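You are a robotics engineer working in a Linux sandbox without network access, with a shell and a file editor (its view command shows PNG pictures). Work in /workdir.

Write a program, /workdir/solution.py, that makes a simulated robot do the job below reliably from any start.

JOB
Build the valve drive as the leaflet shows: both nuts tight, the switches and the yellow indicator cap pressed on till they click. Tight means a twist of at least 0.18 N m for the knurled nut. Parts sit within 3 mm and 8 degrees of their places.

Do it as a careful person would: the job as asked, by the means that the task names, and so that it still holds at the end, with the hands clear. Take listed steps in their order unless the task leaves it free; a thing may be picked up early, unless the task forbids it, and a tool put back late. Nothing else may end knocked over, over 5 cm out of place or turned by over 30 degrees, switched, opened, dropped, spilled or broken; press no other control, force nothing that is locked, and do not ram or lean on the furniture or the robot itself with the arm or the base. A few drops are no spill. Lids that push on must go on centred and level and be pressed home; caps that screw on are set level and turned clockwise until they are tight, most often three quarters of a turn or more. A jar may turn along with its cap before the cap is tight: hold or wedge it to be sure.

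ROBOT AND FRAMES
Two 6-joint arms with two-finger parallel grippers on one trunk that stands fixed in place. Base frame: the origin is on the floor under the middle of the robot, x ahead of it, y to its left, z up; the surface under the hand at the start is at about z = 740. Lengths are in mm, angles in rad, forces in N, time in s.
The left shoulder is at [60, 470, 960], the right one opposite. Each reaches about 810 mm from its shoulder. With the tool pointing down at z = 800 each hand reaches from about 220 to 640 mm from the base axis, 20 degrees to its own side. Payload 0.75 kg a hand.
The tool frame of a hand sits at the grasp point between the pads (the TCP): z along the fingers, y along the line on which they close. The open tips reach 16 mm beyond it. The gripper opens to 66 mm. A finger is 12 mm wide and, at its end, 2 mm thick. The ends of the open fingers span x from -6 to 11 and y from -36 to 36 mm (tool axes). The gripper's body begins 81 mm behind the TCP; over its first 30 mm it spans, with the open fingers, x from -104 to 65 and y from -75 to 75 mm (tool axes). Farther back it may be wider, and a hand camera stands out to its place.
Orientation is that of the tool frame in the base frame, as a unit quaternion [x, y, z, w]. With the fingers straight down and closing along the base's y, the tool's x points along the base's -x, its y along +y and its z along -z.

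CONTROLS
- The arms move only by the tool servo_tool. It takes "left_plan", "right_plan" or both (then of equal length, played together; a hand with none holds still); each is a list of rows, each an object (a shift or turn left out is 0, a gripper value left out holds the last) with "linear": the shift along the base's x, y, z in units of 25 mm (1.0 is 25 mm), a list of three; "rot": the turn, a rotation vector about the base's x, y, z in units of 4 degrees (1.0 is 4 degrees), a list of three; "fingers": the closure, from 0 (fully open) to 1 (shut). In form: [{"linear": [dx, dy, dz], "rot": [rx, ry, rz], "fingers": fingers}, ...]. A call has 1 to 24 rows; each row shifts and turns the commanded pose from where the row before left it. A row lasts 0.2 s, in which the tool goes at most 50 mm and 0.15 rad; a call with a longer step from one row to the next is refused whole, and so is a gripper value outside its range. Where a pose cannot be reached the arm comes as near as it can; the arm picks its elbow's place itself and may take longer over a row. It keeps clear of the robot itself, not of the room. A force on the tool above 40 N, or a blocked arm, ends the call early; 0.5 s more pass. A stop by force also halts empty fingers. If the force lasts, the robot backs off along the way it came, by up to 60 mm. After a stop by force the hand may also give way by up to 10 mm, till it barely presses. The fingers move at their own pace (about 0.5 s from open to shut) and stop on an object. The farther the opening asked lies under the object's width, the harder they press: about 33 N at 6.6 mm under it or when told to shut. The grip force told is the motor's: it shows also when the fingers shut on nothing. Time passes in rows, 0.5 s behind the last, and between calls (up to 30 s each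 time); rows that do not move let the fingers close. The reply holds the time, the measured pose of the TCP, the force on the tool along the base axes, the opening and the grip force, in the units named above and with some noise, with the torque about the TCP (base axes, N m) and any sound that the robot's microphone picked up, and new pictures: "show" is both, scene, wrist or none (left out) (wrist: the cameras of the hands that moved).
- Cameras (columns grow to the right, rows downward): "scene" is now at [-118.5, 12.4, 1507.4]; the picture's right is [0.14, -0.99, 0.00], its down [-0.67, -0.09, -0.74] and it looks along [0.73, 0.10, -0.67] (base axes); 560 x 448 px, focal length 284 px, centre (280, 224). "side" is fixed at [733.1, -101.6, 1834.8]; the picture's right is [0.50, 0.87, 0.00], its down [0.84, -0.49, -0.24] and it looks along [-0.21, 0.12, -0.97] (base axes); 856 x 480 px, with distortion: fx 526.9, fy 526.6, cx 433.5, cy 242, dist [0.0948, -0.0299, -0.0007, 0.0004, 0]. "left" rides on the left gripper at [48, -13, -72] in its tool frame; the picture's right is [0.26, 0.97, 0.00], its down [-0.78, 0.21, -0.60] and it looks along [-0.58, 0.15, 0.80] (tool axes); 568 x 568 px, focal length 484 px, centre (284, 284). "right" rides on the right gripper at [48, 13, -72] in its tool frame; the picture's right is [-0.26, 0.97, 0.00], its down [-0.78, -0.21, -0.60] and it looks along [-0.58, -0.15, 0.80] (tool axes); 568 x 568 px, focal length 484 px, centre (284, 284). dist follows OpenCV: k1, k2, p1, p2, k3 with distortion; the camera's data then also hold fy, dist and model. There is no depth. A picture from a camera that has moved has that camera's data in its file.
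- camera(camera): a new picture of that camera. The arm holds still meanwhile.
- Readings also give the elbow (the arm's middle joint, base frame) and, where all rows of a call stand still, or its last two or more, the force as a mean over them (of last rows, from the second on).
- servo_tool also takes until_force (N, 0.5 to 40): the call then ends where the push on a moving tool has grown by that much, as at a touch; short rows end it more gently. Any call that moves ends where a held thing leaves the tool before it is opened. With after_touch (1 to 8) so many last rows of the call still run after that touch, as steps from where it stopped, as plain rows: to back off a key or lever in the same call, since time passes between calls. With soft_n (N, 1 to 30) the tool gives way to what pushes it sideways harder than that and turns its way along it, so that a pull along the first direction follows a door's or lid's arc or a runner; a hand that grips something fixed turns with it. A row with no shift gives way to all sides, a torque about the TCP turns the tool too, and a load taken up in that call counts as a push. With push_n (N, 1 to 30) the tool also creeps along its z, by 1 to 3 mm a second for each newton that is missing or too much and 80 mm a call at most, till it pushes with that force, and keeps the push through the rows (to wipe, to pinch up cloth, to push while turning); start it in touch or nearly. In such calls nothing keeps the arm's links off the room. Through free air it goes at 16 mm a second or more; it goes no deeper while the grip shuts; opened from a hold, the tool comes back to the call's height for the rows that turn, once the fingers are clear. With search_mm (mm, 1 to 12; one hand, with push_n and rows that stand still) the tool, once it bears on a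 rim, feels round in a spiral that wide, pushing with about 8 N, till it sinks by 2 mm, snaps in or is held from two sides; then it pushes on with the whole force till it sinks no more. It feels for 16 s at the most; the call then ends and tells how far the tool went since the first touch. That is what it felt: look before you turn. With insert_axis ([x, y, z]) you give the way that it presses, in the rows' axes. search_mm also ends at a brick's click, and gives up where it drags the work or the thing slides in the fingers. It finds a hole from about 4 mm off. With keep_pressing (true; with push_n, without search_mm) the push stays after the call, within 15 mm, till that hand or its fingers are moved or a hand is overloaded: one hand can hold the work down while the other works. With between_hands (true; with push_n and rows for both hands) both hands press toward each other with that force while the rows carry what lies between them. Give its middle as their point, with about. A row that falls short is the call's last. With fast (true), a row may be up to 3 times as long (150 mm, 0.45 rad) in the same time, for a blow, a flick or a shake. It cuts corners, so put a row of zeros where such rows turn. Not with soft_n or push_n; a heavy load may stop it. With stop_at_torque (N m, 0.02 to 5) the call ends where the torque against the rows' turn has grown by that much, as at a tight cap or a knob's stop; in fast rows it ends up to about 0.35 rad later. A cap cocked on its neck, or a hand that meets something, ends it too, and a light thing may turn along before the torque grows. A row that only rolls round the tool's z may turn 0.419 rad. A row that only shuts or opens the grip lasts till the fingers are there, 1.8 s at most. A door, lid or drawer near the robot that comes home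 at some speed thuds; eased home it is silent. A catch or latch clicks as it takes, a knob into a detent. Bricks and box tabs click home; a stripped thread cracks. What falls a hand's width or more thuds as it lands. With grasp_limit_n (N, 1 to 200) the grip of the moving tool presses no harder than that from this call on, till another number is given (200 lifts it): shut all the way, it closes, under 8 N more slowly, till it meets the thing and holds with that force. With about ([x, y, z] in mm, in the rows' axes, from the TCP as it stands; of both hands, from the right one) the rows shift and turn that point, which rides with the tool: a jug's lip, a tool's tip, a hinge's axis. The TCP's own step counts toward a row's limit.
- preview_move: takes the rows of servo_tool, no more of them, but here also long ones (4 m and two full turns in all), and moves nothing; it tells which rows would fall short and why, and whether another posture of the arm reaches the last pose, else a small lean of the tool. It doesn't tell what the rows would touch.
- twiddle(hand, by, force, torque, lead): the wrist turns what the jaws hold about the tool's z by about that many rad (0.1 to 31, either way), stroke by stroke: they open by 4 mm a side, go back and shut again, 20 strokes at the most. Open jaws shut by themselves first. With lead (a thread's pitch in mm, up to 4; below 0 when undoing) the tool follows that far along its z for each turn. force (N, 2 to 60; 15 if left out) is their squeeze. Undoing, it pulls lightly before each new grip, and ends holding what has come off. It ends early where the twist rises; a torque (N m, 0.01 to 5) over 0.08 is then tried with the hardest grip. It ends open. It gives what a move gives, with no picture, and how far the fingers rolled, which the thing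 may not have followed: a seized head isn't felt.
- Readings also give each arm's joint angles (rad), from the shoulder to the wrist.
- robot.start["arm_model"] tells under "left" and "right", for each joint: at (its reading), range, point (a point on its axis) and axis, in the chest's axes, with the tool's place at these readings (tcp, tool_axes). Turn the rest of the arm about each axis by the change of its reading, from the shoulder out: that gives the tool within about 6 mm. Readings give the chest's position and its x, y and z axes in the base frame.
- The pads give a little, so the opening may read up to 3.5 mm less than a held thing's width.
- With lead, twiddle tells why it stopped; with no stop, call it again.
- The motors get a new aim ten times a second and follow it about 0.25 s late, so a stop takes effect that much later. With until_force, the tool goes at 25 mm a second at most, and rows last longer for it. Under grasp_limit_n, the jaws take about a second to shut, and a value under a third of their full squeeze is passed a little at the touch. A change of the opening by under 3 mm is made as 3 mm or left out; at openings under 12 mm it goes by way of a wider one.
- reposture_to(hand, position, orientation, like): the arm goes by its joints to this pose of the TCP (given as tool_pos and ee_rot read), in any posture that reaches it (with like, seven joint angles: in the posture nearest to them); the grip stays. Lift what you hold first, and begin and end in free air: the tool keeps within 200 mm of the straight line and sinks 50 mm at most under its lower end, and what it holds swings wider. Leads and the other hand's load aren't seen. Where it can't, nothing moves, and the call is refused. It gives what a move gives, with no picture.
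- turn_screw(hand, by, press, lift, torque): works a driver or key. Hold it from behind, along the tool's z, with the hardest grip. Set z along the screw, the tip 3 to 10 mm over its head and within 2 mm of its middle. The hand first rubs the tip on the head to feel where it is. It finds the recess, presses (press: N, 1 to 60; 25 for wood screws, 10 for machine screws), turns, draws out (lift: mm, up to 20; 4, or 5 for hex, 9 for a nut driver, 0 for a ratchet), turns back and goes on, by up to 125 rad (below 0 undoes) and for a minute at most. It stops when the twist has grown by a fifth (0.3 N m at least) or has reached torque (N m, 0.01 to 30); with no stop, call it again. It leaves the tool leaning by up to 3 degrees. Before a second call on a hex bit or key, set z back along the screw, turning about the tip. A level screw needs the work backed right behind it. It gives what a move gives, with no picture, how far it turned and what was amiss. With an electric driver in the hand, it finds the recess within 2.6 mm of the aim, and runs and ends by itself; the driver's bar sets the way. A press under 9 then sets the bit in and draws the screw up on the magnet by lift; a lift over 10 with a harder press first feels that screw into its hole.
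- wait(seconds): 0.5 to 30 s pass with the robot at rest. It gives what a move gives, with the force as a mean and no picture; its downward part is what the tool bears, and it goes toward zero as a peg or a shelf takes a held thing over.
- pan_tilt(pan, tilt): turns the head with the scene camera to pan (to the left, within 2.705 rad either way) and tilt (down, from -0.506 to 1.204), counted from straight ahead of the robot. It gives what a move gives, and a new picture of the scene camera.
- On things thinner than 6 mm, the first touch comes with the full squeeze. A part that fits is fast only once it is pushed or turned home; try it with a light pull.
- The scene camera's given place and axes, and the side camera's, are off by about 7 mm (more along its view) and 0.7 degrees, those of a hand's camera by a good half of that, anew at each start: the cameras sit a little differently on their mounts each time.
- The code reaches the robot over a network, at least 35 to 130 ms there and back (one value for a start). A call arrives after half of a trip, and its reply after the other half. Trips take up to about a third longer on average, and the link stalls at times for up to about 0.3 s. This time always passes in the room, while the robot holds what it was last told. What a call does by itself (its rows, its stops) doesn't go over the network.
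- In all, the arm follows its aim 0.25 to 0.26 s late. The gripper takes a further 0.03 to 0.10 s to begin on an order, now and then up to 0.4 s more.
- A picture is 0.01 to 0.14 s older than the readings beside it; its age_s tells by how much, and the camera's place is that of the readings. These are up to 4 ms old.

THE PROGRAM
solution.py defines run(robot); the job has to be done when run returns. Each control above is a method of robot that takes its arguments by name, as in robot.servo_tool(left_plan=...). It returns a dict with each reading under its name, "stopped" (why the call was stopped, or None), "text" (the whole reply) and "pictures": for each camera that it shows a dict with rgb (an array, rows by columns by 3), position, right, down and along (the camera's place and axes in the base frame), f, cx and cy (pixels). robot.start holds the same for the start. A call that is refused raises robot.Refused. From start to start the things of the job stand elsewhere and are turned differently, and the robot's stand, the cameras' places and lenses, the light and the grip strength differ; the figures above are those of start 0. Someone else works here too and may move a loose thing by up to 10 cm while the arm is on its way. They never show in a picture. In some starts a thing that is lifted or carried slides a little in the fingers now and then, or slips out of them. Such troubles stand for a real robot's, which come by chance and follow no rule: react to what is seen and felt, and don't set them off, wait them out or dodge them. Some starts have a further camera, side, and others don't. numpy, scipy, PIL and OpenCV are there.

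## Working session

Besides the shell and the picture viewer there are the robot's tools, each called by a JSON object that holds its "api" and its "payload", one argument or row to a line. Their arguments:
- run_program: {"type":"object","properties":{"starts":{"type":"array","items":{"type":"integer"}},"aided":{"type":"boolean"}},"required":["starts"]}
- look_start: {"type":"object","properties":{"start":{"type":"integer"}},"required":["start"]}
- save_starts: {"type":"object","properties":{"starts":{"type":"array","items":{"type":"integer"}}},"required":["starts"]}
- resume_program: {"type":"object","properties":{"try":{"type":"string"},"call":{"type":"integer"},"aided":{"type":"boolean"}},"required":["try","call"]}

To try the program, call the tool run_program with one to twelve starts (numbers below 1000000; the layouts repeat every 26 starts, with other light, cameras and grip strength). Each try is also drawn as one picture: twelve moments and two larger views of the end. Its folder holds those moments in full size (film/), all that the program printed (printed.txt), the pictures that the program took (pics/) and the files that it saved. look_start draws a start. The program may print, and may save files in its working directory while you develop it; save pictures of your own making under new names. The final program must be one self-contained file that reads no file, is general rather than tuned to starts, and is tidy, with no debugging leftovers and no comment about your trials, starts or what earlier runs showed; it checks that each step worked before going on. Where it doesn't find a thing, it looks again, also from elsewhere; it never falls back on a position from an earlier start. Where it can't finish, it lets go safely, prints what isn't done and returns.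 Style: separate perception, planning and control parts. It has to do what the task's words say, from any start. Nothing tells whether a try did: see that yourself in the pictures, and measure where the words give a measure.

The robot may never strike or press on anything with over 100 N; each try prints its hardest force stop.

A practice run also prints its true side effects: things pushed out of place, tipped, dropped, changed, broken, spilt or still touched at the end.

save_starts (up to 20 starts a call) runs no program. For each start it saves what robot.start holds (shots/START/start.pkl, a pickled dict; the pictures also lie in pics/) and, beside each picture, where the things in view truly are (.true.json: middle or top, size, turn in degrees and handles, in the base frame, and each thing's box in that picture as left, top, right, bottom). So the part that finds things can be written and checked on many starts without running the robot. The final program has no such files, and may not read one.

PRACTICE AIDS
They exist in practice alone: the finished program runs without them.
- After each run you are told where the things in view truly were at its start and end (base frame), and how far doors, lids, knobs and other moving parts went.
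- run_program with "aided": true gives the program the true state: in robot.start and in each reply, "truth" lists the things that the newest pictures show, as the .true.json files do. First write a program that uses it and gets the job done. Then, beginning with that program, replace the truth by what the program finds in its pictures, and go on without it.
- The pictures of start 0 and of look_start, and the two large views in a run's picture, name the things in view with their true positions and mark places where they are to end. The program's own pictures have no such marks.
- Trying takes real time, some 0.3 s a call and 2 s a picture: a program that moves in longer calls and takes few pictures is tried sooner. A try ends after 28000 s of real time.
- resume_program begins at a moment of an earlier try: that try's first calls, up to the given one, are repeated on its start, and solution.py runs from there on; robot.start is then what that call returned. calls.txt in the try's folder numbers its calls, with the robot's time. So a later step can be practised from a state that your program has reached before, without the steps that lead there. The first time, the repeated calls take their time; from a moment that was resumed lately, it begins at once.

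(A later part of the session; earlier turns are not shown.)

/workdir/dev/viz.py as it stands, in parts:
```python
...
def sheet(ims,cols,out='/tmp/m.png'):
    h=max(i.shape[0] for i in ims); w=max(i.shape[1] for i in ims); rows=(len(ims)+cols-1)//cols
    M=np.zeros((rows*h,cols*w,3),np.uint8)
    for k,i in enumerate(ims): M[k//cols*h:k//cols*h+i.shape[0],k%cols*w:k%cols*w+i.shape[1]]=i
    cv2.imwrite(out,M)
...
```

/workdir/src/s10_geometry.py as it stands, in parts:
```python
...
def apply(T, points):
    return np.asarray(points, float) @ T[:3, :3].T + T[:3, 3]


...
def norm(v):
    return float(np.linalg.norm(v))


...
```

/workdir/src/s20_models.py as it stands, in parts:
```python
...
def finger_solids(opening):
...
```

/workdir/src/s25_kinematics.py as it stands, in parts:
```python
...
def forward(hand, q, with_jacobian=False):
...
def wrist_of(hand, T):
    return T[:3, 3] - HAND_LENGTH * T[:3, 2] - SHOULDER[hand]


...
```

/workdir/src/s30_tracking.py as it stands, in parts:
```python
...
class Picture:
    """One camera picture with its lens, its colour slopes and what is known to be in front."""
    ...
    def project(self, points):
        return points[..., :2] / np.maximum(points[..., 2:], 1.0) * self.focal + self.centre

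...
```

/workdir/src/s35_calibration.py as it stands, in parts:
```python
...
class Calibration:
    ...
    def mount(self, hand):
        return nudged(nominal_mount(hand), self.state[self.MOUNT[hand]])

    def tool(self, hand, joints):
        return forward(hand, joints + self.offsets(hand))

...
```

```bash
cd /workdir; cat src/s30_tracking.py src/s35_calibration.py src/s50_arm.py
```

```text
from s10_geometry import *  # LINK

# =====================================================================================
# Perception: fitting a known shape to the edges of a picture
# =====================================================================================

OPPONENT = np.array([[0.33, 0.34, 0.33], [0.8, -0.8, 0.0], [0.4, 0.4, -0.8]], np.float32)
EDGE_CONTRAST = 0.02     # slope of log brightness per pixel that counts as half an edge
DIRECTIONS = 8


class Picture:
    """One camera picture with its lens, its colour slopes and what is known to be in front."""

    def __init__(self, shot):
        self.rgb = np.asarray(shot["rgb"])
        self.height, self.width = self.rgb.shape[:2]
        self.focal = float(shot["f"])
        self.centre = np.array([shot["cx"], shot["cy"]], float) - 0.5
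        axes = np.array([shot["right"], shot["down"], shot["along"]], float).T
        self.reading = pose(shot["position"], Rotation.from_matrix(axes).as_matrix())
        self.camera = self.reading       # best belief of the camera's pose in the room
        self.blockers = []               # (body, pose in the camera's frame, margin)
        smooth = cv2.GaussianBlur(self.rgb.astype(np.float32), (0, 0), 0.7)
        self.colour = np.log(smooth + 16) @ OPPONENT.T
        self.slope_u = cv2.Scharr(self.colour, cv2.CV_32F, 1, 0, scale=1 / 32)
        self.slope_v = cv2.Scharr(self.colour, cv2.CV_32F, 0, 1, scale=1 / 32)
        self._ridges = {}

    def project(self, points):
        return points[..., :2] / np.maximum(points[..., 2:], 1.0) * self.focal + self.centre

    def rays(self, pixels):
        flat = (np.asarray(pixels, float) - self.centre) / self.focal
        return np.concatenate([flat, np.ones(flat.shape[:-1] + (1,))], -1)

    def shows(self, points, border=3):
        """Which points (camera frame) are in the picture and not behind a blocker."""
        pixels = self.project(points)
        seen = (points[:, 2] > 20) & (pixels > border).all(1)
        seen &= (pixels < [self.width - 1 - border, self.height - 1 - border]).all(1)
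        for body, T, margin in self.blockers:
            back = inv(T)
            seen[seen] = ~body.hides(apply(back, points[seen]), back[:3, 3], margin)
        return seen

    def sample(self, image, pixels):
        pixels = pixels.astype(np.float32)
        return cv2.remap(image, pixels[..., 0], pixels[..., 1], cv2.INTER_LINEAR,
                         borderMode=cv2.BORDER_REPLICATE)

    def profiles(self, pixels, normals, offsets):
        """Edge strength across each sample, for edges that run the expected way."""
        tangents = normals[:, ::-1] * [-1, 1]
        line = pixels[:, None] + offsets[None, :, None] * normals[:, None]
        du = sum(self.sample(self.slope_u, line + s * tangents[:, None]) for s in (-1, 0, 1)) / 3
        dv = sum(self.sample(self.slope_v, line + s * tangents[:, None]) for s in (-1, 0, 1)) / 3
        nu, nv = normals[:, 0, None, None], normals[:, 1, None, None]
        across = np.linalg.norm(du * nu + dv * nv, axis=-1)
        along = np.linalg.norm(dv * nu - du * nv, axis=-1)
        return across, np.maximum(across - 1.2 * along, 0)

    def ridges(self, spread):
        """Per direction, how near each pixel is to an edge across that direction."""
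        if not self._ridges:
            uu, vv = (self.slope_u ** 2).sum(-1), (self.slope_v ** 2).sum(-1)
            uv = (self.slope_u * self.slope_v).sum(-1)
            layers = []
            for a in np.arange(DIRECTIONS) * np.pi / DIRECTIONS:
                c, s = np.float32(np.cos(a)), np.float32(np.sin(a))
                across = np.maximum(c * c * uu + 2 * c * s * uv + s * s * vv, 0)
                along = np.maximum(uu + vv - across, 0)
                strength = np.maximum(np.sqrt(across) - 1.5 * np.sqrt(along) - 0.003, 0)
                layers.append(strength / (strength + EDGE_CONTRAST))
            self._ridges[0] = layers
        if spread not in self._ridges:
            disc = cv2.getStructuringElement(cv2.MORPH_ELLIPSE, (2 * spread - 1,) * 2)
            layers = [cv2.GaussianBlur(cv2.dilate(layer, disc), (0, 0), 0.7 * spread)
                      for layer in self._ridges[0]]
            layers = np.array(layers)
            self._ridges[spread] = layers - 0.5 * layers.mean(0)
        return self._ridges[spread]


class Fit:
    """A body's pose in the camera's frame, what the edges tell of it, and how well they agree."""

    def __init__(self, T, information=None, agreement=0.0, support=0.0):
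        self.pose = T
        self.information = np.zeros((6, 6)) if information is None else information
        self.agreement = agreement       # share of the expected edges that were found
        self.support = support           # their summed weight


def visible_edges(picture, body, T):
    """Index, camera-frame point, pixel, pixel normal and weight of each edge sample in view."""
    eye = inv(T)[:3, 3]
    points, tangents, weights = body.edges(eye)
    index = np.flatnonzero(weights > 0)
    index = index[picture.shows(apply(T, points[index]))]
    index = index[~body.hides(points[index], eye)]
    seen = apply(T, points[index])
    pixels = picture.project(seen)
    run = picture.project(seen + 0.01 * tangents[index] @ T[:3, :3].T) - pixels
    normals = run[:, ::-1] * [1, -1] / np.maximum(np.linalg.norm(run, axis=1), 1e-9)[:, None]
    return index, seen, pixels, normals, weights[index]


def edge_candidates(picture, pixels, normals, reach, keep=4):
    """Offsets and strengths (0 to 1) of the clearest edges across each sample."""
    step = 0.5 if reach <= 5 else 1.0
    offsets = np.arange(-reach, reach + step / 2, step)
    across, clear = picture.profiles(pixels, normals, offsets)
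    before, here, after = across[:, :-2], across[:, 1:-1], across[:, 2:]
    strength = np.maximum(clear[:, 1:-1] - 0.003, 0) * ((here >= before) & (here > after))
    place = offsets[1:-1] + 0.5 * step * (before - after) / np.minimum(before - 2 * here + after, -1e-9)
    best = np.argsort(-strength, axis=1)[:, :keep]
    strength = np.take_along_axis(strength, best, 1)
    place = np.where(strength > 0, np.take_along_axis(place, best, 1), 0)
    return place, strength / (strength + EDGE_CONTRAST)


def edge_jacobian(picture, seen, normals, origin):
    """Pixels that each sample moves along its normal per unit of a nudge."""
    scale = picture.focal / seen[:, 2]
    shift = np.c_[normals, -(normals * seen[:, :2]).sum(1) / seen[:, 2]] * scale[:, None]
    return np.c_[shift, np.cross(seen - origin, shift)]


def refine(picture, body, T, expected, covariance, reaches=(8, 4, 3)):
    """Pull the pose T onto the picture's edges, held by a prior (expected, covariance)."""
    prior = np.linalg.inv(covariance)
    for reach in reaches:
        _, seen, pixels, normals, weights = visible_edges(picture, body, T)
        if len(seen) < 8:
            return Fit(expected)
        place, strength = edge_candidates(picture, pixels, normals, reach)
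        J = edge_jacobian(picture, seen, normals, T[:3, 3])
        pull = prior @ gap(expected, T)
        step = np.zeros(6)
        for spread in np.geomspace(reach / 2, max(reach / 5, 0.7), 5):
            miss = place - (J @ step)[:, None]
            share = strength * np.exp(-0.5 * (miss / spread) ** 2)
            share /= share.sum(1, keepdims=True) + 0.15
            trust = weights / (2.0 * max(spread, 1.0) ** 2)
            information = (J.T * (trust * share.sum(1))) @ J
            step = np.linalg.solve(information + prior, J.T @ (trust * (share * place).sum(1)) + pull)
        T = nudged(T, step)
    near = np.exp(-0.5 * (place - (J @ step)[:, None]) ** 2)
    support = float(weights @ (np.minimum(2 * strength, 1) * near).max(1))
    return Fit(T, information, support / weights.sum(), support)


def search(picture, body, expected, covariance, rng, keep=3, count=1500):
    """Likely poses within the prior, found by drawing many and narrowing down on the best."""
    _, seen, _, normals, weights = visible_edges(picture, body, expected)
    if len(seen) < 8:
        return []
    some = rng.permutation(len(seen))[:250]
    arms, normals, weights = seen[some] - expected[:3, 3], normals[some], weights[some]
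    layer = np.round(np.arctan2(normals[:, 1], normals[:, 0]) / np.pi * DIRECTIONS).astype(int) % DIRECTIONS
    root = np.linalg.cholesky(covariance)
    J = edge_jacobian(picture, seen[some], normals, expected[:3, 3])
    wander = np.sqrt(((J @ root) ** 2).sum(1).mean())
    arms = arms.astype(np.float32)

    def merit(draws, spread):
        steps = draws @ root.T
        turns = Rotation.from_rotvec(steps[:, 3:]).as_matrix().astype(np.float32)
        origins = (expected[:3, 3] + steps[:, None, :3]).astype(np.float32)
        pixels = picture.project(arms @ turns.transpose(0, 2, 1) + origins) + 0.5
        u = np.clip(pixels[..., 0], 0, picture.width - 1).astype(int)
        v = np.clip(pixels[..., 1], 0, picture.height - 1).astype(int)
        return picture.ridges(spread)[layer, v, u] @ weights / weights.sum() - 0.002 * (draws ** 2).sum(1)

    # Draws are scattered most in the directions that move the edges least.
    moves, axes = np.linalg.eigh((J @ root).T @ (J @ root) / len(J))
    draws = np.vstack([np.zeros(6), rng.normal(size=(count, 6))])
    for spread in [s for s in (6, 6, 3, 3, 2) if s <= max(wander, 3)]:
        best = draws[np.argsort(-merit(draws, spread))[:40]]
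        scatter = np.minimum(0.6 * spread / np.sqrt(np.maximum(moves, 1e-9)), 0.5)
        draws = np.vstack([best, np.repeat(best, 20, 0) + (rng.normal(size=(800, 6)) * scatter) @ axes.T])
    found = []
    for draw in draws[np.argsort(-merit(draws, 2))[:200]]:
        if all(np.sqrt(np.mean((J @ root @ (draw - other)) ** 2)) > 3 for other in found):
            found.append(draw)
            if len(found) == keep:
                break
    return [nudged(expected, root @ draw) for draw in found]


def locate(picture, body, expected, covariance, rng, keep=3):
    """The best fit of a body near its expected pose in the camera's frame."""
    prior = np.linalg.inv(covariance)

    def merit(fit):
        off = gap(fit.pose, expected)
        return fit.agreement - 0.003 * off @ prior @ off
    starts = search(picture, body, expected, covariance, rng, keep)
    fits = [refine(picture, body, T, expected, covariance, (6, 3, 3)) for T in starts]
    return max(fits, key=merit, default=Fit(expected))


def spread_of(shift, turn, axes=np.eye(3)):
    """Covariance of a pose from its standard deviations along and about the given axes."""
    covariance = np.zeros((6, 6))
    covariance[:3, :3] = axes * (np.ones(3) * shift) ** 2 @ axes.T
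    covariance[3:, 3:] = axes * (np.ones(3) * turn) ** 2 @ axes.T
    return covariance


def carried(covariance, lever):
    """Covariance of a point that lies at lever from the origin of an uncertain pose."""
    A = np.eye(6)
    A[:3, 3:] = -skew(lever)
    return A @ covariance @ A.T


def rotated(matrix, R):
    """A covariance or information matrix in other axes."""
    A = np.kron(np.eye(2), R)
    return A @ matrix @ A.T
from s25_kinematics import *  # LINK
from s30_tracking import *  # LINK

# =====================================================================================
# Perception: where the hands and their cameras truly are
# =====================================================================================


class Calibration:
    """Kalman filter over the joints' zero errors, the camera mounts and the casting's place."""

    JOINTS = {"left": slice(0, 6), "right": slice(12, 18)}
    MOUNT = {"left": slice(6, 12), "right": slice(18, 24)}
    CASTING = slice(24, 27)
    PLAY = np.array([0.7, 0.7, 0.8, 1.5, 1.5, 1.2]) * 1e-3      # what differs from look to look

    def __init__(self):
        self.state = np.zeros(27)
        one_hand = [0.012, 0.008, 0.012, 0.04, 0.025, 0.06] + [3.5] * 3 + [0.35 * DEG] * 3
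        self.covariance = np.diag(np.array(one_hand * 2 + [25, 25, 6 * DEG]) ** 2)
        self.last_joints = {}

    def offsets(self, hand):
        return self.state[self.JOINTS[hand]]

    def mount(self, hand):
        return nudged(nominal_mount(hand), self.state[self.MOUNT[hand]])

    def tool(self, hand, joints):
        return forward(hand, joints + self.offsets(hand))

    def casting(self):
        x, y, yaw = self.state[self.CASTING]
        return pose([x, y, BENCH_Z], rot_z(yaw))

    def set_casting(self, T):
        self.state[self.CASTING] = T[0, 3], T[1, 3], heading(T[:3, 0])

    def _linearised(self, predict):
        here, state = predict(), self.state
        J = np.zeros((6, len(state)))
        for i in range(len(state)):
            self.state = state.copy()
            self.state[i] += 1e-5
            J[:, i] = gap(predict(), here) / 1e-5
        self.state = state
        return here, J

    def _noise(self, hand, J):
        by_joints = J[:, self.JOINTS[hand]] * self.PLAY
        return by_joints @ by_joints.T + spread_of(0.15, 0.03 * DEG)

    def _in_camera(self, hand, joints, thing):
        return lambda: inv(self.tool(hand, joints) @ self.mount(hand)) @ thing()

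    def expect(self, hand, joints, thing=None):
        """Pose and covariance in the hand's camera of a pose in the room (by default the casting)."""
        T, J = self._linearised(self._in_camera(hand, joints, self.casting if thing is None else lambda: thing))
        return T, J @ self.covariance @ J.T + self._noise(hand, J)

    def _update(self, hand, predict, fit):
        before = self.state.copy()
        blur = np.linalg.inv(fit.information + np.linalg.inv(spread_of(100, 1.0)))
        for _ in range(3):
            T, J = self._linearised(predict)
            S = J @ self.covariance @ J.T + self._noise(hand, J) + blur
            gain = self.covariance @ J.T @ np.linalg.inv(S)
            self.state = before + gain @ (gap(fit.pose, T) + J @ (self.state - before))
        self.covariance = self.covariance - gain @ S @ gain.T
        self.covariance = (self.covariance + self.covariance.T) / 2

    def drift(self, hand, joints):
        """The zero errors change a little with the posture."""
        moved = norm((joints - self.last_joints.get(hand, joints))[:5])
        self.last_joints[hand] = joints
        block = self.JOINTS[hand]
        self.covariance[block, block] += np.diag(self.PLAY ** 2) * (0.03 + min(moved, 0.6))

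    def saw_fingers(self, hand, fit):
        self._update(hand, lambda: inv(self.mount(hand)), fit)

    def saw_casting(self, hand, joints, fit):
        self._update(hand, self._in_camera(hand, joints, self.casting), fit)
from s35_calibration import *  # LINK

# =====================================================================================
# Control: one arm, moved in spite of its friction and sag
# =====================================================================================


class Arm:
    """Turns true poses into servo rows, and learns how far each joint lags its command."""

    # Command minus rest angle of a joint that has moved down (row 0) or up (row 1) its scale.
    LAG = np.array([[-2.0, -28.0, -15.0, -1.5, -3.5, -1.0], [2.0, -4.0, 3.0, 1.5, 3.5, 1.0]]) * 1e-3

    def __init__(self, robot, hand, calibration):
        self.robot, self.hand, self.calibration = robot, hand, calibration
        self.lag = self.LAG.copy()
        self.take(robot.start)
        self.command = self.reading
        self.synced = False

    def take(self, reply):
        hand = self.hand
        self.reply = reply
        self.reading = pose(reply[hand + "_tool_pos"], Rotation.from_quat(reply[hand + "_ee_rot"]).as_matrix())
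        self.joints = inverse(hand, self.reading)
        self.opening = float(reply[hand + "_gripper_width"])
        self.force = np.array(reply[hand + "_force"], float)
        self.torque = np.array(reply[hand + "_wrist_torque"], float)
        self.stopped = reply["stopped"]
        if self.stopped:
            self.command, self.synced = self.reading, False
        return reply

    @property
    def tool(self):
        return self.calibration.tool(self.hand, self.joints)

    def joints_for(self, T):
        return inverse(self.hand, T) - self.calibration.offsets(self.hand)

    def sync(self):
        """Make the command known again after the robot has changed it. Only in free air."""
        if self.synced:
            return
        goal = forward(self.hand, self.joints + self.lag.mean(0))
        try:
            self.take(self.robot.reposture_to(
                hand=self.hand, position=goal[:3, 3].tolist(),
                orientation=Rotation.from_matrix(goal[:3, :3]).as_quat().tolist(),
                like=np.insert(self.joints, 2, 0.0).tolist()))
        except self.robot.Refused:
            return
        if not self.stopped:
            self.command, self.synced = goal, True

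    def play(self, commands, opening=None, **options):
        """Send one row for each commanded pose; False if the robot stopped early."""
        for first in range(0, len(commands), 24):
            rows = []
            for command in commands[first:first + 24]:
                step = gap(command, self.command)
                rows.append({"linear": (step[:3] / 25).tolist(), "rot": (step[3:] / (4 * DEG)).tolist()})
                self.command = command
            if opening is not None and first == 0:
                rows[0]["fingers"] = float(np.clip(1 - opening / FULL_OPENING, 0, 1))
            self.take(self.robot.servo_tool(**{self.hand + "_plan": rows}, **options))
            if self.stopped:
                return False
        return True

    def spaced(self, joint_path, stride):
        """Commanded poses along a path of commanded joint angles, at most a stride apart."""
        fine = [self.command]
        joint_path = [inverse(self.hand, self.command)] + list(joint_path)
        for a, b in zip(joint_path, joint_path[1:]):
            count = int(np.abs(b - a).max() / 0.02) + 1 + int(norm(gap(
                forward(self.hand, b), forward(self.hand, a))[:3]) / (0.3 * stride))
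            fine += [forward(self.hand, a + (b - a) * (i + 1) / count) for i in range(count)]
        steps = np.array([gap(b, a) for a, b in zip(fine, fine[1:])])
        way = np.r_[0, np.cumsum(np.maximum(np.linalg.norm(steps[:, :3], axis=1) / stride,
                                            np.linalg.norm(steps[:, 3:], axis=1) / 0.14) + 1e-9)]
        commands = []
        for mark in np.linspace(0, way[-1], int(way[-1]) + 2)[1:]:
            i = min(np.searchsorted(way, mark) - 1, len(steps) - 1)
            commands.append(nudged(fine[i], steps[i] * (mark - way[i]) / (way[i + 1] - way[i])))
        return commands

    def led(self, joint_path):
        """The commands that make the joints pass through the path, each led by its lag."""
        lead = np.clip(inverse(self.hand, self.command) - self.joints, *self.lag)
        reached, commands, sense = self.joints.copy(), [], np.zeros(6)
        for joints in joint_path:
            moving = np.abs(joints - reached) > 1.2e-3
            sense = np.where(moving, np.sign(joints - reached), sense)
            lead = np.where(moving, np.where(sense > 0, self.lag[1], self.lag[0]), lead)
            reached = np.where(moving, joints, reached)
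            commands.append(reached + lead)
        return commands, sense

    def follow(self, joint_path, stride=45.0, opening=None, free=True, **options):
        """Move through joint angles. In free air the lag of each joint is learnt on the way."""
        before = self.joints
        commands, sense = self.led(joint_path)
        if not self.play(self.spaced(commands, stride), opening, **options):
            return False
        if free:
            lag = inverse(self.hand, self.command) - self.joints
            rate = np.array([0.15, 0.4, 0.35, 0.1, 0.1, 0.1]) if self.synced else np.full(6, 0.4)
            for j in np.flatnonzero(sense):
                row = int(sense[j] > 0)
                short = sense[j] * (joint_path[-1][j] - self.joints[j]) > 0
                if short or abs(self.joints[j] - before[j]) > 2e-3:
                    self.lag[row, j] += rate[j] * np.clip(lag[j] - self.lag[row, j], -0.02, 0.02)
            self.lag = np.clip(np.sort(self.lag, 0), self.LAG - 0.025, self.LAG + 0.015)
        return True

    def straight(self, goal, start=None):
        """Joint angles along the straight way to a pose."""
        start = self.tool if start is None else start
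        step = gap(goal, start)
        count = int(max(norm(step[:3]) / 8, norm(step[3:]) / 0.08)) + 1
        return [self.joints_for(nudged(start, step * (i + 1) / count)) for i in range(count)]

    def move(self, goal, stride=30.0, opening=None, **options):
        return self.follow(self.straight(goal), stride, opening, **options)

    def settle(self, goal, point=TIP, side=0.7, height=2.0, turn=1.2 * DEG, tries=4):
        """Bring a point of the tool onto its place under goal, by the joints that stick least."""
        scale = 1 / np.array([side, side, height, turn, turn, turn])
        for attempt in range(tries + 1):
            T, J = forward(self.hand, self.joints + self.calibration.offsets(self.hand), True)
            J[:3] -= skew(T[:3, :3] @ point) @ J[3:]
            error = np.r_[apply(goal, point) - apply(T, point), gap(goal, T)[3:]] * scale
            if max(norm(error[:2]), abs(error[2]), norm(error[3:])) < 1:
                return True
            if attempt == tries:
                return False
            best = None
            for used in ([0, 3, 4, 5], [0, 2, 3, 4, 5], [0, 1, 3, 4, 5], [0, 1, 2, 3, 4, 5]):
                A = J[:, used] * scale[:, None]
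                change = np.zeros(6)
                change[used] = np.linalg.solve(A.T @ A + np.eye(len(used)) / 0.05 ** 2, A.T @ error)
                cost = norm(error - (J @ change) * scale) + 0.25 * (2 in used) + 0.3 * (1 in used)
                if best is None or cost < best[0]:
                    best = cost, change
            if not self.follow([self.joints + best[1]]):
                return False

    def grip(self, opening, **options):
        return self.play([self.command], opening, **options)

    def picture(self):
        """A new picture of this hand's camera, placed by the calibration."""
        picture = Picture(self.robot.camera(camera=self.hand)["pictures"][self.hand])
        picture.hand = self.hand
        self.reading = picture.reading @ inv(nominal_mount(self.hand))
        self.joints = picture.joints = inverse(self.hand, self.reading)
        self.calibration.drift(self.hand, self.joints)
        mount = self.calibration.mount(self.hand)
        picture.camera = self.tool @ mount
        picture.blockers.append((finger_solids(self.opening), inv(mount), 0.6))
        return picture
```

```bash
cd /workdir; cat solution.py; cat dev/viz.py dev/rig.py tools/mont.py tools/layouts.py tools/reach.py; ls runs/010_start13; cat runs/010_start13/printed.txt | head -50
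```

```text
import sys; sys.path.insert(0,'/workdir/dev')
from rig import *
def run(robot):
    robot=Spy(robot); cal=Calibration(); rng=np.random.default_rng(0); shots=[]
    arms={h:Arm(robot,h,cal) for h in HANDS}; CAST=casting_body()
    cal.set_casting(tpose(robot.truth['valve drive casting'][0]))
    def snap(a,tag,cast=False):
        p=a.picture(); ag=None
        if cast:
            exp,cov=cal.expect(a.hand,a.joints); f=locate(p,CAST,exp,cov,rng); ag=f.agreement
            if f.agreement>.6 and f.support>80: cal.saw_casting(a.hand,a.joints,f)
            print(tag,a.hand[0],'%.2f %d'%(ag,f.support),gap(f.pose,exp)*[1,1,1,57,57,57])
        sh={k:v for k,v in robot.last['pictures'][a.hand].items() if k!='rgb'}
        shots.append(dict(h=a.hand,tag=tag,n=robot.n,shot=sh,joints=a.joints,opening=a.opening,truth=robot.now))
        return p
    for h,a in arms.items():
        a.sync(); s=-SIDE[h]
        a.follow([a.joints_for(pose([330,s*500,990],tool_axes(0,-12*DEG)))])
        p=snap(a,'survey'); p.blockers=[]; exp=inv(nominal_mount(h))
        f=locate(p,fingers_body(a.opening),exp,carried(spread_of(3.5,.35*DEG),exp[:3,3]),rng); cal.saw_fingers(h,f)
    for h,a in arms.items():
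        s=-SIDE[h]; home=a.joints
        for y in(330,170):
            a.follow([a.joints_for(pose([340,s*y,990],tool_axes(0,-12*DEG)))]); snap(a,'survey')
        c=cal.casting()[:3,3]+[0,0,40]
        for lean,roll,dist in((5,0,290),(35,35,230),(20,-70,230)):
            while True:
                T=aim_camera(h,c,tool_axes(bearing(h,c),lean*DEG,s*roll*DEG),dist)
                if comfortable(h,T) or lean>60: break
                lean+=5; roll*=.8
            a.follow([a.joints_for(T)]); snap(a,'cast',True)
        err=[]
        for name,L in list(robot.truth.items()):
            for t in list(L):
                if 'casting' in name or (t['centre'][1]>c[1])!=(h=='left'): continue
                for k in range(2):
                    for it in range(200):
                        R=tool_axes(bearing(h,np.array(t['centre']))+rng.uniform(-.6,.6),rng.uniform(-20,10)*DEG if k==0 and it<100 else rng.uniform(10,40)*DEG,rng.uniform(-.8,.8))
                        T=aim_camera(h,t['centre'],R,rng.uniform(130,170+it*.5),rng.uniform(17,27))
                        if comfortable(h,T) and apply(T,gripper_points(66)[0])[:,2].min()>(835 if h=='left' else 800) and CAST.distance(apply(inv(cal.casting())@T,gripper_points(66)[0])).min()>25: break
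                    else: continue
                    q=a.joints_for(T); up=np.array([0,-.13,0,0,.13,0])
                    a.follow([a.joints+up,q+up,q]); e0=gap(T,a.tool)[:3]; n=robot.n
                    if k==0: ok=a.settle(T); err.append('%s>%d%s'%(e0,robot.n-n,'' if ok else '!'))
                    snap(a,'part:'+name)
        print(h,' '.join(err),a.lag*1e3)
        a.follow([a.joints+[0,-.2,0,0,.2,0],home])
    pickle.dump(dict(shots=shots,cal=cal,truth=robot.truth),open('shots.pkl','wb'))
import sys; sys.path.insert(0,'/workdir/src')
from s30_tracking import *
def overlay(pic,items,scale=1.5,crop=None,gamma=.6,text=None):
    im=(255*(pic.rgb[...,::-1]/255.)**gamma).astype(np.uint8)
    im=cv2.resize(im,None,fx=scale,fy=scale,interpolation=cv2.INTER_CUBIC)
    for it in items:
        body,T=it[:2]; col=it[2] if len(it)>2 else (0,0,255)
        px=visible_edges(pic,body,T)[2]
        for u in (px+.5)*scale-.5: cv2.circle(im,tuple(np.round(u*8).astype(int)),6,col,-1,cv2.LINE_AA,3)
    if crop is not None:
        x0,y0,x1,y1=[int(c*scale) for c in crop]; im=im[max(y0,0):y1,max(x0,0):x1].copy()
    if text: cv2.putText(im,text,(4,16),0,.5,(0,255,255),1,cv2.LINE_AA)
    return im
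def sheet(ims,cols,out='/tmp/m.png'):
    h=max(i.shape[0] for i in ims); w=max(i.shape[1] for i in ims); rows=(len(ims)+cols-1)//cols
    M=np.zeros((rows*h,cols*w,3),np.uint8)
    for k,i in enumerate(ims): M[k//cols*h:k//cols*h+i.shape[0],k%cols*w:k%cols*w+i.shape[1]]=i
    cv2.imwrite(out,M)
def bundle(build,dims,free,views,prior_w=None,rounds=3,verbose=True):
    """views: dict(pic,T,exp,cov,arg). Adjusts dims[free] and all poses."""
    for rd in range(rounds):
        obs=[]; H=np.zeros((len(free),)*2); g=np.zeros(len(free)); cache={}
        def B(arg,k=None):
            if (arg,k) not in cache:
                d=dict(dims)
                if k: d[k]+=.01
                cache[arg,k]=build(d,arg)
            return cache[arg,k]
        for v in views:
            b=B(v.get('arg')); f=refine(v['pic'],b,v['T'],v['exp'],v['cov'],(4,3) if rd else (6,4,3)); v['T']=T=f.pose; v['fit']=f
            idx,seen,px,n,w=visible_edges(v['pic'],b,T)
            if len(idx)<8: continue
            place,st=edge_candidates(v['pic'],px,n,4); sp=max(.8,2.2-.35*rd)
            sh=st*np.exp(-.5*(place/sp)**2); sh/=sh.sum(1,keepdims=True)+.15; W=w*sh.sum(1)/2; r=(sh*place).sum(1)/np.maximum(sh.sum(1),1e-9)
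            J=edge_jacobian(v['pic'],seen,n,T[:3,3]); eye=inv(T)[:3,3]
            D=np.array([((v['pic'].project(apply(T,B(v.get('arg'),k).edges(eye)[0][idx]))-px)*n).sum(1)/.01 for k in free]).T
            P=np.linalg.inv(v['cov']); A=(J.T*W)@J+P; C=(J.T*W)@D; bp=J.T@(W*r)+P@gap(v['exp'],T)
            H+=(D.T*W)@D-C.T@np.linalg.solve(A,C); g+=D.T@(W*r)-C.T@np.linalg.solve(A,bp); obs.append((v,A,C,bp))
        H+=np.eye(len(free))*2; s=np.linalg.solve(H,g)
        for k,x in zip(free,s): dims[k]+=x
        for v,A,C,bp in obs: v['T']=nudged(v['T'],np.linalg.solve(A,bp-C@s))
        if verbose: print(rd,'agree %.3f'%np.mean([v['fit'].agreement for v in views]),'step %.2f'%np.abs(s).max())
    sd=np.sqrt(np.diag(np.linalg.inv(H)))
    print(' '.join('%s=%.2f(%.2f)'%(k,dims[k],e) for k,e in zip(free,sd)))
import sys,pickle,time; sys.path.insert(0,'/workdir/src'); sys.path.insert(0,'/workdir/dev')
from s50_arm import *
np.set_printoptions(precision=1,suppress=True,linewidth=200)
class Spy:
    "robot wrapper: keeps the newest truth and shots"
    def __init__(s,robot):
        s.r=robot; s.start=robot.start; s.Refused=robot.Refused; s.truth={}; s.last=None; s.n=0; s.t=0; s.note(robot.start)
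    def note(s,r):
        s.t=r.get('time_s',s.t)
        if r.get('truth'):
            s.now=r['truth']
            for t in r['truth']:
                k=t['name']; L=s.truth.setdefault(k,[])
                two=k in('spacer sleeve','switch cam','knurled nut','limit switch')
                d=[np.linalg.norm(np.subtract(t['centre'],o['centre'])) for o in L]
                if d and (not two or min(d)<5 or len(L)==2): L[int(np.argmin(d))]=t
                else: L.append(t)
    def __getattr__(s,k):
        f=getattr(s.r,k)
        def g(**kw):
            r=f(**kw); s.n+=1; s.note(r); s.last=r; return r
        return g
def tpose(t): return pose(t['centre'][:2]+[t['foot_top_z'][0]],rot_z(t['yaw']*DEG))
def aim_camera(hand,target,R,dist,off=25):
    "tool pose whose camera sees target at dist, off deg from the tool axis"
    m=nominal_mount(hand); d=unit(np.array([-np.sin(off*DEG),-m[1,3]/110,np.cos(off*DEG)]))
    return pose(np.asarray(target)-R@(m[:3,3]+d*dist),R)
import sys,cv2,numpy as np
# usage: mont.py out cols scale file[:rot][:x0,y0,x1,y1] ...
out,cols,sc=sys.argv[1],int(sys.argv[2]),float(sys.argv[3])
ims=[]
for a in sys.argv[4:]:
    p=a.split(':'); im=cv2.imread(p[0]); rot=False
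    for o in p[1:]:
        if o=='r': rot=True
        elif o=='g': im=(255*(im/255.)**0.6).astype(np.uint8)
        elif o: x0,y0,x1,y1=map(int,o.split(',')); im=im[y0:y1,x0:x1]
    if rot: im=im[::-1,::-1]
    ims.append(cv2.resize(im,None,fx=sc,fy=sc,interpolation=cv2.INTER_CUBIC if sc>=1 else cv2.INTER_AREA))
h=max(i.shape[0] for i in ims); w=max(i.shape[1] for i in ims)
rows=(len(ims)+cols-1)//cols
M=np.zeros((rows*h,cols*w,3),np.uint8)
for k,i in enumerate(ims): M[k//cols*h:k//cols*h+i.shape[0],k%cols*w:k%cols*w+i.shape[1]]=i
cv2.imwrite(out,M)
import json,glob,pickle
for s in range(26):
    th={}
    for f in glob.glob(f'shots/{s}/pics/*.true.json'):
        for t in json.load(open(f))['things']:
            th[(t['name'],tuple(t['centre']))]=t
    st=pickle.load(open(f'shots/{s}/start.pkl','rb'))
    c=[t for t in th.values() if 'casting' in t['name']][0]
    print(s,len(th),list(st['pictures']), 'cast',c['centre'],c['yaw'],c['size'])
    print('    ',' '.join('%s(%d,%d,%d y%d t%d)'%(''.join(w[:2] for w in t['name'].split()),*t['centre'][:2],t['foot_top_z'][0],t['yaw'],t['tilt']) for k,t in sorted(th.items()) if 'casting' not in k[0]))
import json,glob,sys,numpy as np
sys.path.insert(0,'dev'); from kin import *
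def things(s):
    th={}
    for f in glob.glob(f'shots/{s}/pics/*.true.json'):
        for t in json.load(open(f))['things']: th[(t['name'],tuple(t['centre']))]=t
    return list(th.values())
def minlean(h,p,D=595):
    for l in range(0,91):
        if wrist_dist(h,p,tool(azim(h,p),np.radians(l)))<=D: return l
    return 99
if __name__=='__main__':
  for s in range(26):
    T=things(s); c=[t for t in T if 'casting' in t['name']][0]; y=np.radians(c['yaw']); u=np.array([np.cos(y),np.sin(y),0])
    o=''
    for n,x,z in (('postA',-100,830),('mot',-62,780),('shaft',47,845),('postB',100,830)):
        p=np.array(c['centre'])+u*x; p[2]=z
        o+=' %s L%2d R%2d |'%(n,minlean('left',p),minlean('right',p))
    pk={t['name'][:6]:minlean('left' if t['centre'][1]>c['centre'][1] else 'right',t['centre']) for t in T if 'cast' not in t['name']}
    print('%2d %4d'%(s,c['yaw']),o,{k:v for k,v in pk.items() if v>0})
calls.txt
film
film.png
pics
printed.txt
shots.pkl
solution.py
cast l 0.82 518 [ 7.2 -3.6  0.3  1.  -0.5  3.7]
cast l 0.67 301 [ 6.4 -3.8 -6.3  0.8  0.8  1.9]
cast l 0.66 293 [ 0.4 -0.4 -0.4 -0.  -0.   0.1]
left [ 93.6 -40.4  91.8]>4! [-3.1 -2.6 -3.5]>4! [-5.1  0.3 -3.3]>4! [-2.7 -2.6 -0.6]>4! [-1.6 -2.2 -0.4]>4! [-6.  -1.6  0.7]>4! [-2.9 -1.2 -1.4]>4! [[-12.  -41.2   0.   13.5  -7.1  -9.9]
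 [ -7.   -0.7  12.6  16.5  -3.8  -6.8]]
cast r 0.84 500 [ 2.8 -4.6 -3.9  1.1 -1.5  4.7]
cast r 0.80 434 [-0.5 -0.2 -0.9 -0.1 -0.1 -0.1]
cast r 0.85 451 [ 0.8 -1.1 -0.5  0.1  0.   0.1]
right [0.  0.2 0. ]>0 [-1.5 -0.7 -1.2]>4! [ 1.  -2.2 -2.8]>4 [-2.2 -2.3 -1.9]>4! [-0.3  1.3  0.1]>1 [ 1.2 -0.9 -1.4]>4! [-2.2  0.5  1.5]>4! [ 1.5 -3.8  2.5]>4! [[ -8.6 -42.3   0.   -5.3 -16.1  -8.6]
 [ -0.9 -23.1  11.3   6.   -6.    1.5]]
```

```bash
cd /workdir; head -60 runs/010_start13/calls.txt | cut -c1-200; ls runs/010_start13/film
```

```text
1 0.9 s reposture_to
2 3.3 s servo_tool
3 3.4 s camera
4 4.5 s reposture_to
5 7.4 s servo_tool
6 7.5 s camera
7 9.2 s servo_tool
8 9.3 s camera
9 10.8 s servo_tool
10 10.9 s camera
11 12.6 s servo_tool
12 12.8 s camera
13 18.0 s servo_tool
14 18.1 s camera
15 19.2 s servo_tool
16 20.0 s servo_tool
17 20.1 s camera
18 22.5 s servo_tool
19 26.6 s servo_tool
20 28.1 s servo_tool
21 29.1 s servo_tool
22 30.0 s servo_tool
23 30.8 s servo_tool
24 31.0 s camera
25 33.3 s servo_tool
26 33.4 s camera
27 36.0 s servo_tool
28 36.8 s servo_tool
29 37.6 s servo_tool
30 38.5 s servo_tool
31 39.3 s servo_tool
32 39.5 s camera
33 43.0 s servo_tool
34 43.1 s camera
35 45.8 s servo_tool
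36 46.7 s servo_tool
37 47.5 s servo_tool
38 48.4 s servo_tool
39 49.2 s servo_tool
40 49.3 s camera
41 51.9 s servo_tool
42 52.0 s camera
43 54.5 s servo_tool
44 55.3 s servo_tool
45 56.3 s servo_tool
46 57.1 s servo_tool
47 58.0 s servo_tool
48 58.1 s camera
49 60.0 s servo_tool
50 60.1 s camera
51 62.2 s servo_tool
52 63.0 s servo_tool
53 64.0 s servo_tool
54 64.8 s servo_tool
55 65.7 s servo_tool
56 65.8 s camera
57 68.2 s servo_tool
58 68.4 s camera
59 70.6 s servo_tool
60 71.5 s servo_tool
00_0s.png
01_13s.png
02_33s.png
03_46s.png
04_57s.png
05_74s.png
06_87s.png
07_104s.png
08_119s.png
09_137s.png
10_162s.png
11_172s.png
```

View /workdir/runs/010_start13/film.png

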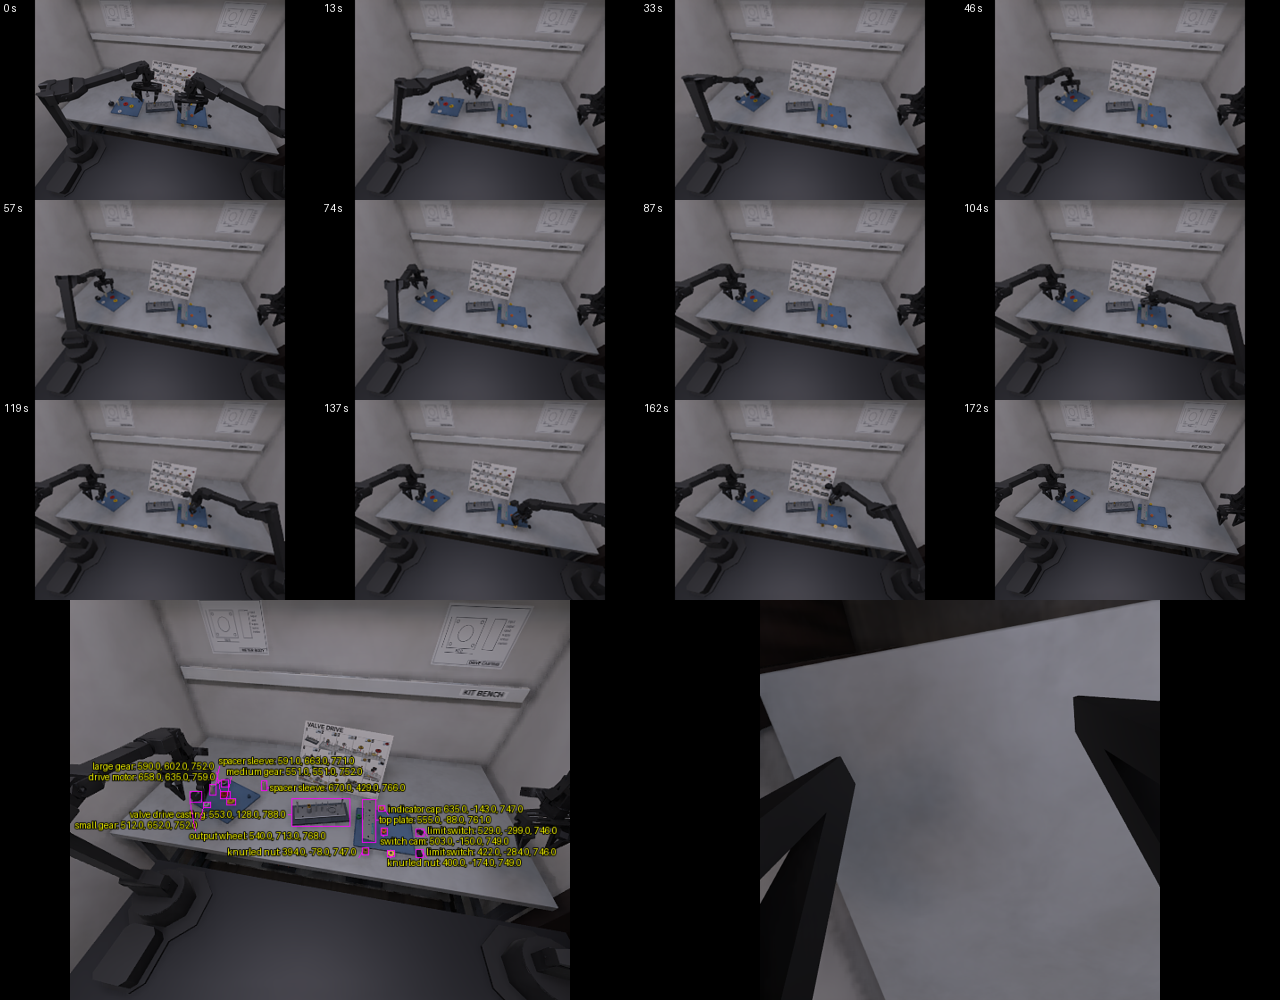

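```bash
cd /workdir; cat > /tmp/a.py <<'E'
import sys; sys.path.insert(0,'dev')
from rig import *
np.set_printoptions(precision=2)
for s in (13,2,10):
    D=pickle.load(open(f'runs/010_start{s}/shots.pkl','rb'))
    print(s,D['truth']['valve drive casting'][0]['centre'])
    for sh in D['shots'][:12]:
        T=forward(sh['h'],sh['joints'])
        print(sh['h'][0],sh['tag'],sh['n'],sh['joints'],T[:3,3].round(),round(norm(wrist_of(sh['h'],T))))
print(pickle.load(open('shots/0/start.pkl','rb'))['arm_model']['left'])
E
python3 /tmp/a.py; ls runs/010_start13/pics | head -40
```

```text
13 [553.0, 128.0, 788.0]
l survey 3 [-0.1  -0.13  1.97 -0.02  1.51 -0.09] [328. 500. 990.] 383
r survey 6 [-0.09 -0.13  1.97 -0.02  1.51 -0.09] [ 328. -498.  991.] 384
l survey 8 [0.41 0.   1.82 0.08 1.51 0.4 ] [342. 330. 991.] 418
l survey 10 [0.75 0.29 1.43 0.14 1.57 0.74] [340. 170. 991.] 494
l cast 12 [ 0.64  0.5   1.19 -0.    1.37  0.04] [469. 164. 960.] 533
l cast 14 [ 0.64  0.61  2.33 -3.05  0.98  2.89] [444. 204. 804.] 294
l cast 17 [ 0.64  0.61  2.33 -3.06  0.99  2.87] [442. 201. 803.] 294
l part:drive motor 24 [-0.02  0.76  1.08 -0.09  1.42 -0.94] [575. 497. 857.] 548
l part:drive motor 26 [-0.06  0.33  1.86 -0.02  0.62 -0.67] [523. 499. 861.] 409
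l part:small gear 32 [-0.36  0.76  1.12 -0.04  1.49 -0.46] [517. 652. 852.] 542
l part:small gear 34 [-0.27  0.38  1.77 -0.17  0.83  1.07] [488. 616. 858.] 428
l part:medium gear 40 [-0.13  0.7   1.19 -0.03  1.41  0.27] [547. 541. 860.] 533
2 [416.0, 132.0, 788.0]
l survey 3 [-0.1  -0.13  1.97 -0.02  1.5  -0.09] [329. 500. 990.] 384
r survey 6 [-0.09 -0.13  1.96 -0.02  1.51 -0.09] [ 330. -499.  992.] 386
l survey 8 [ 0.42 -0.    1.82  0.08  1.51  0.41] [340. 329. 991.] 417
l survey 10 [0.75 0.28 1.44 0.14 1.57 0.73] [340. 172. 990.] 493
l cast 12 [ 0.81  0.13  1.75 -0.01  1.18  0.06] [336. 179. 960.] 433
l cast 14 [ 0.81  0.59  2.69 -3.05  1.3   2.88] [319. 223. 798.] 194
l cast 17 [ 0.82  0.6   2.69 -3.06  1.3   2.87] [313. 218. 797.] 194
l part:drive motor 24 [-0.05  0.22  2.02 -0.05  0.85 -0.29] [430. 494. 854.] 372
l part:drive motor 26 [ 0.13  0.03  2.32 -0.42  0.58  0.29] [396. 471. 860.] 297
l part:small gear 31 [ 0.15  0.18  2.1   0.03  0.97 -0.05] [375. 417. 852.] 352
l part:small gear 33 [ 0.32  0.    2.32 -0.21  0.67  0.71] [364. 397. 859.] 295
l part:medium gear 39 [ 0.48  0.23  2.02 -0.09  1.06  0.45] [359. 330. 855.] 372
10 [481.0, 37.0, 788.0]
l survey 3 [-0.09 -0.13  1.96 -0.02  1.51 -0.08] [329. 499. 992.] 385
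r survey 6 [-0.1  -0.13  1.97 -0.02  1.51 -0.1 ] [ 328. -500.  991.] 384
l survey 8 [ 0.41 -0.    1.82  0.09  1.52  0.4 ] [339. 330. 991.] 417
l survey 10 [0.75 0.29 1.44 0.14 1.57 0.74] [339. 170. 988.] 493
l cast 12 [ 0.84  0.52  1.17 -0.    1.38  0.04] [403.  86. 959.] 536
l cast 14 [ 0.83  0.61  2.32 -3.05  0.97  2.95] [386. 137. 800.] 294
l cast 16 [ 0.9   0.57  1.3  -0.04  0.99  1.36] [410.  40. 901.] 516
l part:drive motor 22 [0.05 1.15 0.32 0.   1.88 0.67] [616. 443. 864.] 605
l part:drive motor 24 [ 0.12  0.63  1.34 -0.14  1.08  1.27] [580. 432. 852.] 510
l part:small gear 30 [ 0.56  0.35  1.82  0.03  0.96 -0.36] [406. 249. 852.] 417
l part:small gear 32 [ 0.61  0.16  2.13 -0.09  0.59 -0.25] [380. 257. 855.] 345
l part:medium gear 38 [ 0.16  0.71  1.19  0.02  1.51 -0.62] [526. 391. 858.] 533
{'at': [0.89291, 0.21293, 0.0, 1.39574, 0.0, 1.5495, 0.8889], 'range': [[-3.05433, 3.05433], [-1.81514, 1.22173], [0.0, 0.0], [0.03491, 3.10669], [-3.05433, 3.05433], [-1.8326, 2.19911], [-3.05433, 3.05433]], 'point': [[60.0, 470.0, -48.0], [60.0, 470.0, 0.0], [60.0, 470.0, 0.0], [136.2, 375.3, 280.6], [261.6, 219.6, 273.1], [324.2, 141.8, 269.3], [323.2, 143.1, 164.6]], 'axis': [[0.0, 0.0, -1.0], [0.7789, 0.6271, 0.0], [0.0, 0.0, 0.0], [0.7789, 0.6271, 0.0], [-0.6267, 0.7784, 0.0378], [0.7789, 0.6271, 0.0], [0.0104, -0.0129, 0.9999]], 'slides': [False, False, False, False, False, False, False], 'tcp': [322.2, 144.4, 69.6], 'tool_axes': [[-0.9999, 0.0032, 0.0097], [0.0033, 0.9999, 0.0129], [-0.0096, 0.0129, -0.9999]]}
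000_left.json
000_left.png
000_right.json
000_right.png
000_scene.json
000_scene.png
000_side.json
000_side.png
003_left.json
003_left.png
007_right.json
007_right.png
009_left.json
009_left.png
011_left.json
011_left.png
014_left.json
014_left.png
017_left.json
017_left.png
020_left.json
020_left.png
028_left.json
028_left.png
031_left.json
031_left.png
038_left.json
038_left.png
040_left.json
040_left.png
047_left.json
047_left.png
050_left.json
050_left.png
057_left.json
057_left.png
059_left.json
059_left.png
066_left.json
066_left.png
```

```bash
cd /workdir; cat > dev/data.py <<'E'
import sys,glob,re; sys.path.insert(0,'/workdir/dev')
from rig import *
from viz import *
def load010(starts=(2,4,7,10,13)):
    out=[]
    for s in starts:
        d=f'/workdir/runs/010_start{s}'; D=pickle.load(open(d+'/shots.pkl','rb')); cal=D['cal']
        import json
        js=[(f,json.load(open(f))) for f in sorted(glob.glob(d+'/pics/*.json')) if 'true' not in f and '000_' not in f]
        for sh in D['shots']:
            f=min((f for f in js if sh['h'] in f[0]),key=lambda f:norm(np.subtract(f[1]['position'],sh['shot']['position'])))[0]
            sh['file']=f[:-5]+'.png'; sh['start']=s; sh['cal']=cal; sh['all']=D['truth']; out.append(sh)
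    return out
def pic_of(sh):
    p=Picture(dict(sh['shot'],rgb=cv2.imread(sh['file'])[...,::-1])); cal=sh['cal']; m=cal.mount(sh['h'])
    p.camera=cal.tool(sh['h'],sh['joints'])@m; p.blockers.append((finger_solids(sh['opening']),inv(m),.6)); p.hand=sh['h']
    return p
def target(sh,p):
    name=sh['tag'][5:]; L=[t for t in (sh['truth'] or []) if t['name']==name]
    if not L: return None
    return min(L,key=lambda t:norm(p.project(apply(inv(p.camera),t['centre']))-[284,330]))
def crop(sh,r=60,scale=2.5):
    p=pic_of(sh); t=target(sh,p)
    if t is None: return None
    c=apply(inv(p.camera),t['centre']); u=p.project(c); r=r*484/c[2]/3.2
    M=np.array([[scale*60/r,0,0],[0,scale*60/r,0]]); M[:,2]=scale*60-M[0,0]*u
    im=cv2.warpAffine((255*(p.rgb[...,::-1]/255.)**.65).astype(np.uint8),M,(int(120*scale),)*2,flags=cv2.INTER_CUBIC)[::-1,::-1].copy()
    cv2.putText(im,'%d %s y%d t%d'%(sh['start'],sh['file'][-13:-9].strip('/_'),t['yaw'],t['tilt']),(2,12),0,.4,(0,255,255),1); return im
E
cat > /tmp/a.py <<'E'
import sys; sys.path.insert(0,'dev')
from data import *
S=load010()
def show(names,r,out,n=12,cols=6,scale=2.1):
    ims=[]
    for nm in names:
        L=[crop(sh,r[nm] if isinstance(r,dict) else r,scale) for sh in S if sh['tag']=='part:'+nm]
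        L=[i for i in L if i is not None]; L=(L*3)[:n]; ims+=L
    sheet(ims,cols,out)
show(['drive motor','small gear','medium gear','large gear','output wheel'],{'drive motor':85,'small gear':65,'medium gear':70,'large gear':80,'output wheel':150},'/tmp/m1.png',6)
show(['spacer sleeve','knurled nut','indicator cap','switch cam'],{'spacer sleeve':110,'knurled nut':60,'indicator cap':60,'switch cam':65},'/tmp/m2.png',6)
show(['limit switch'],65,'/tmp/m3.png',18)
E
python3 /tmp/a.py
```

```text
(no output)
```

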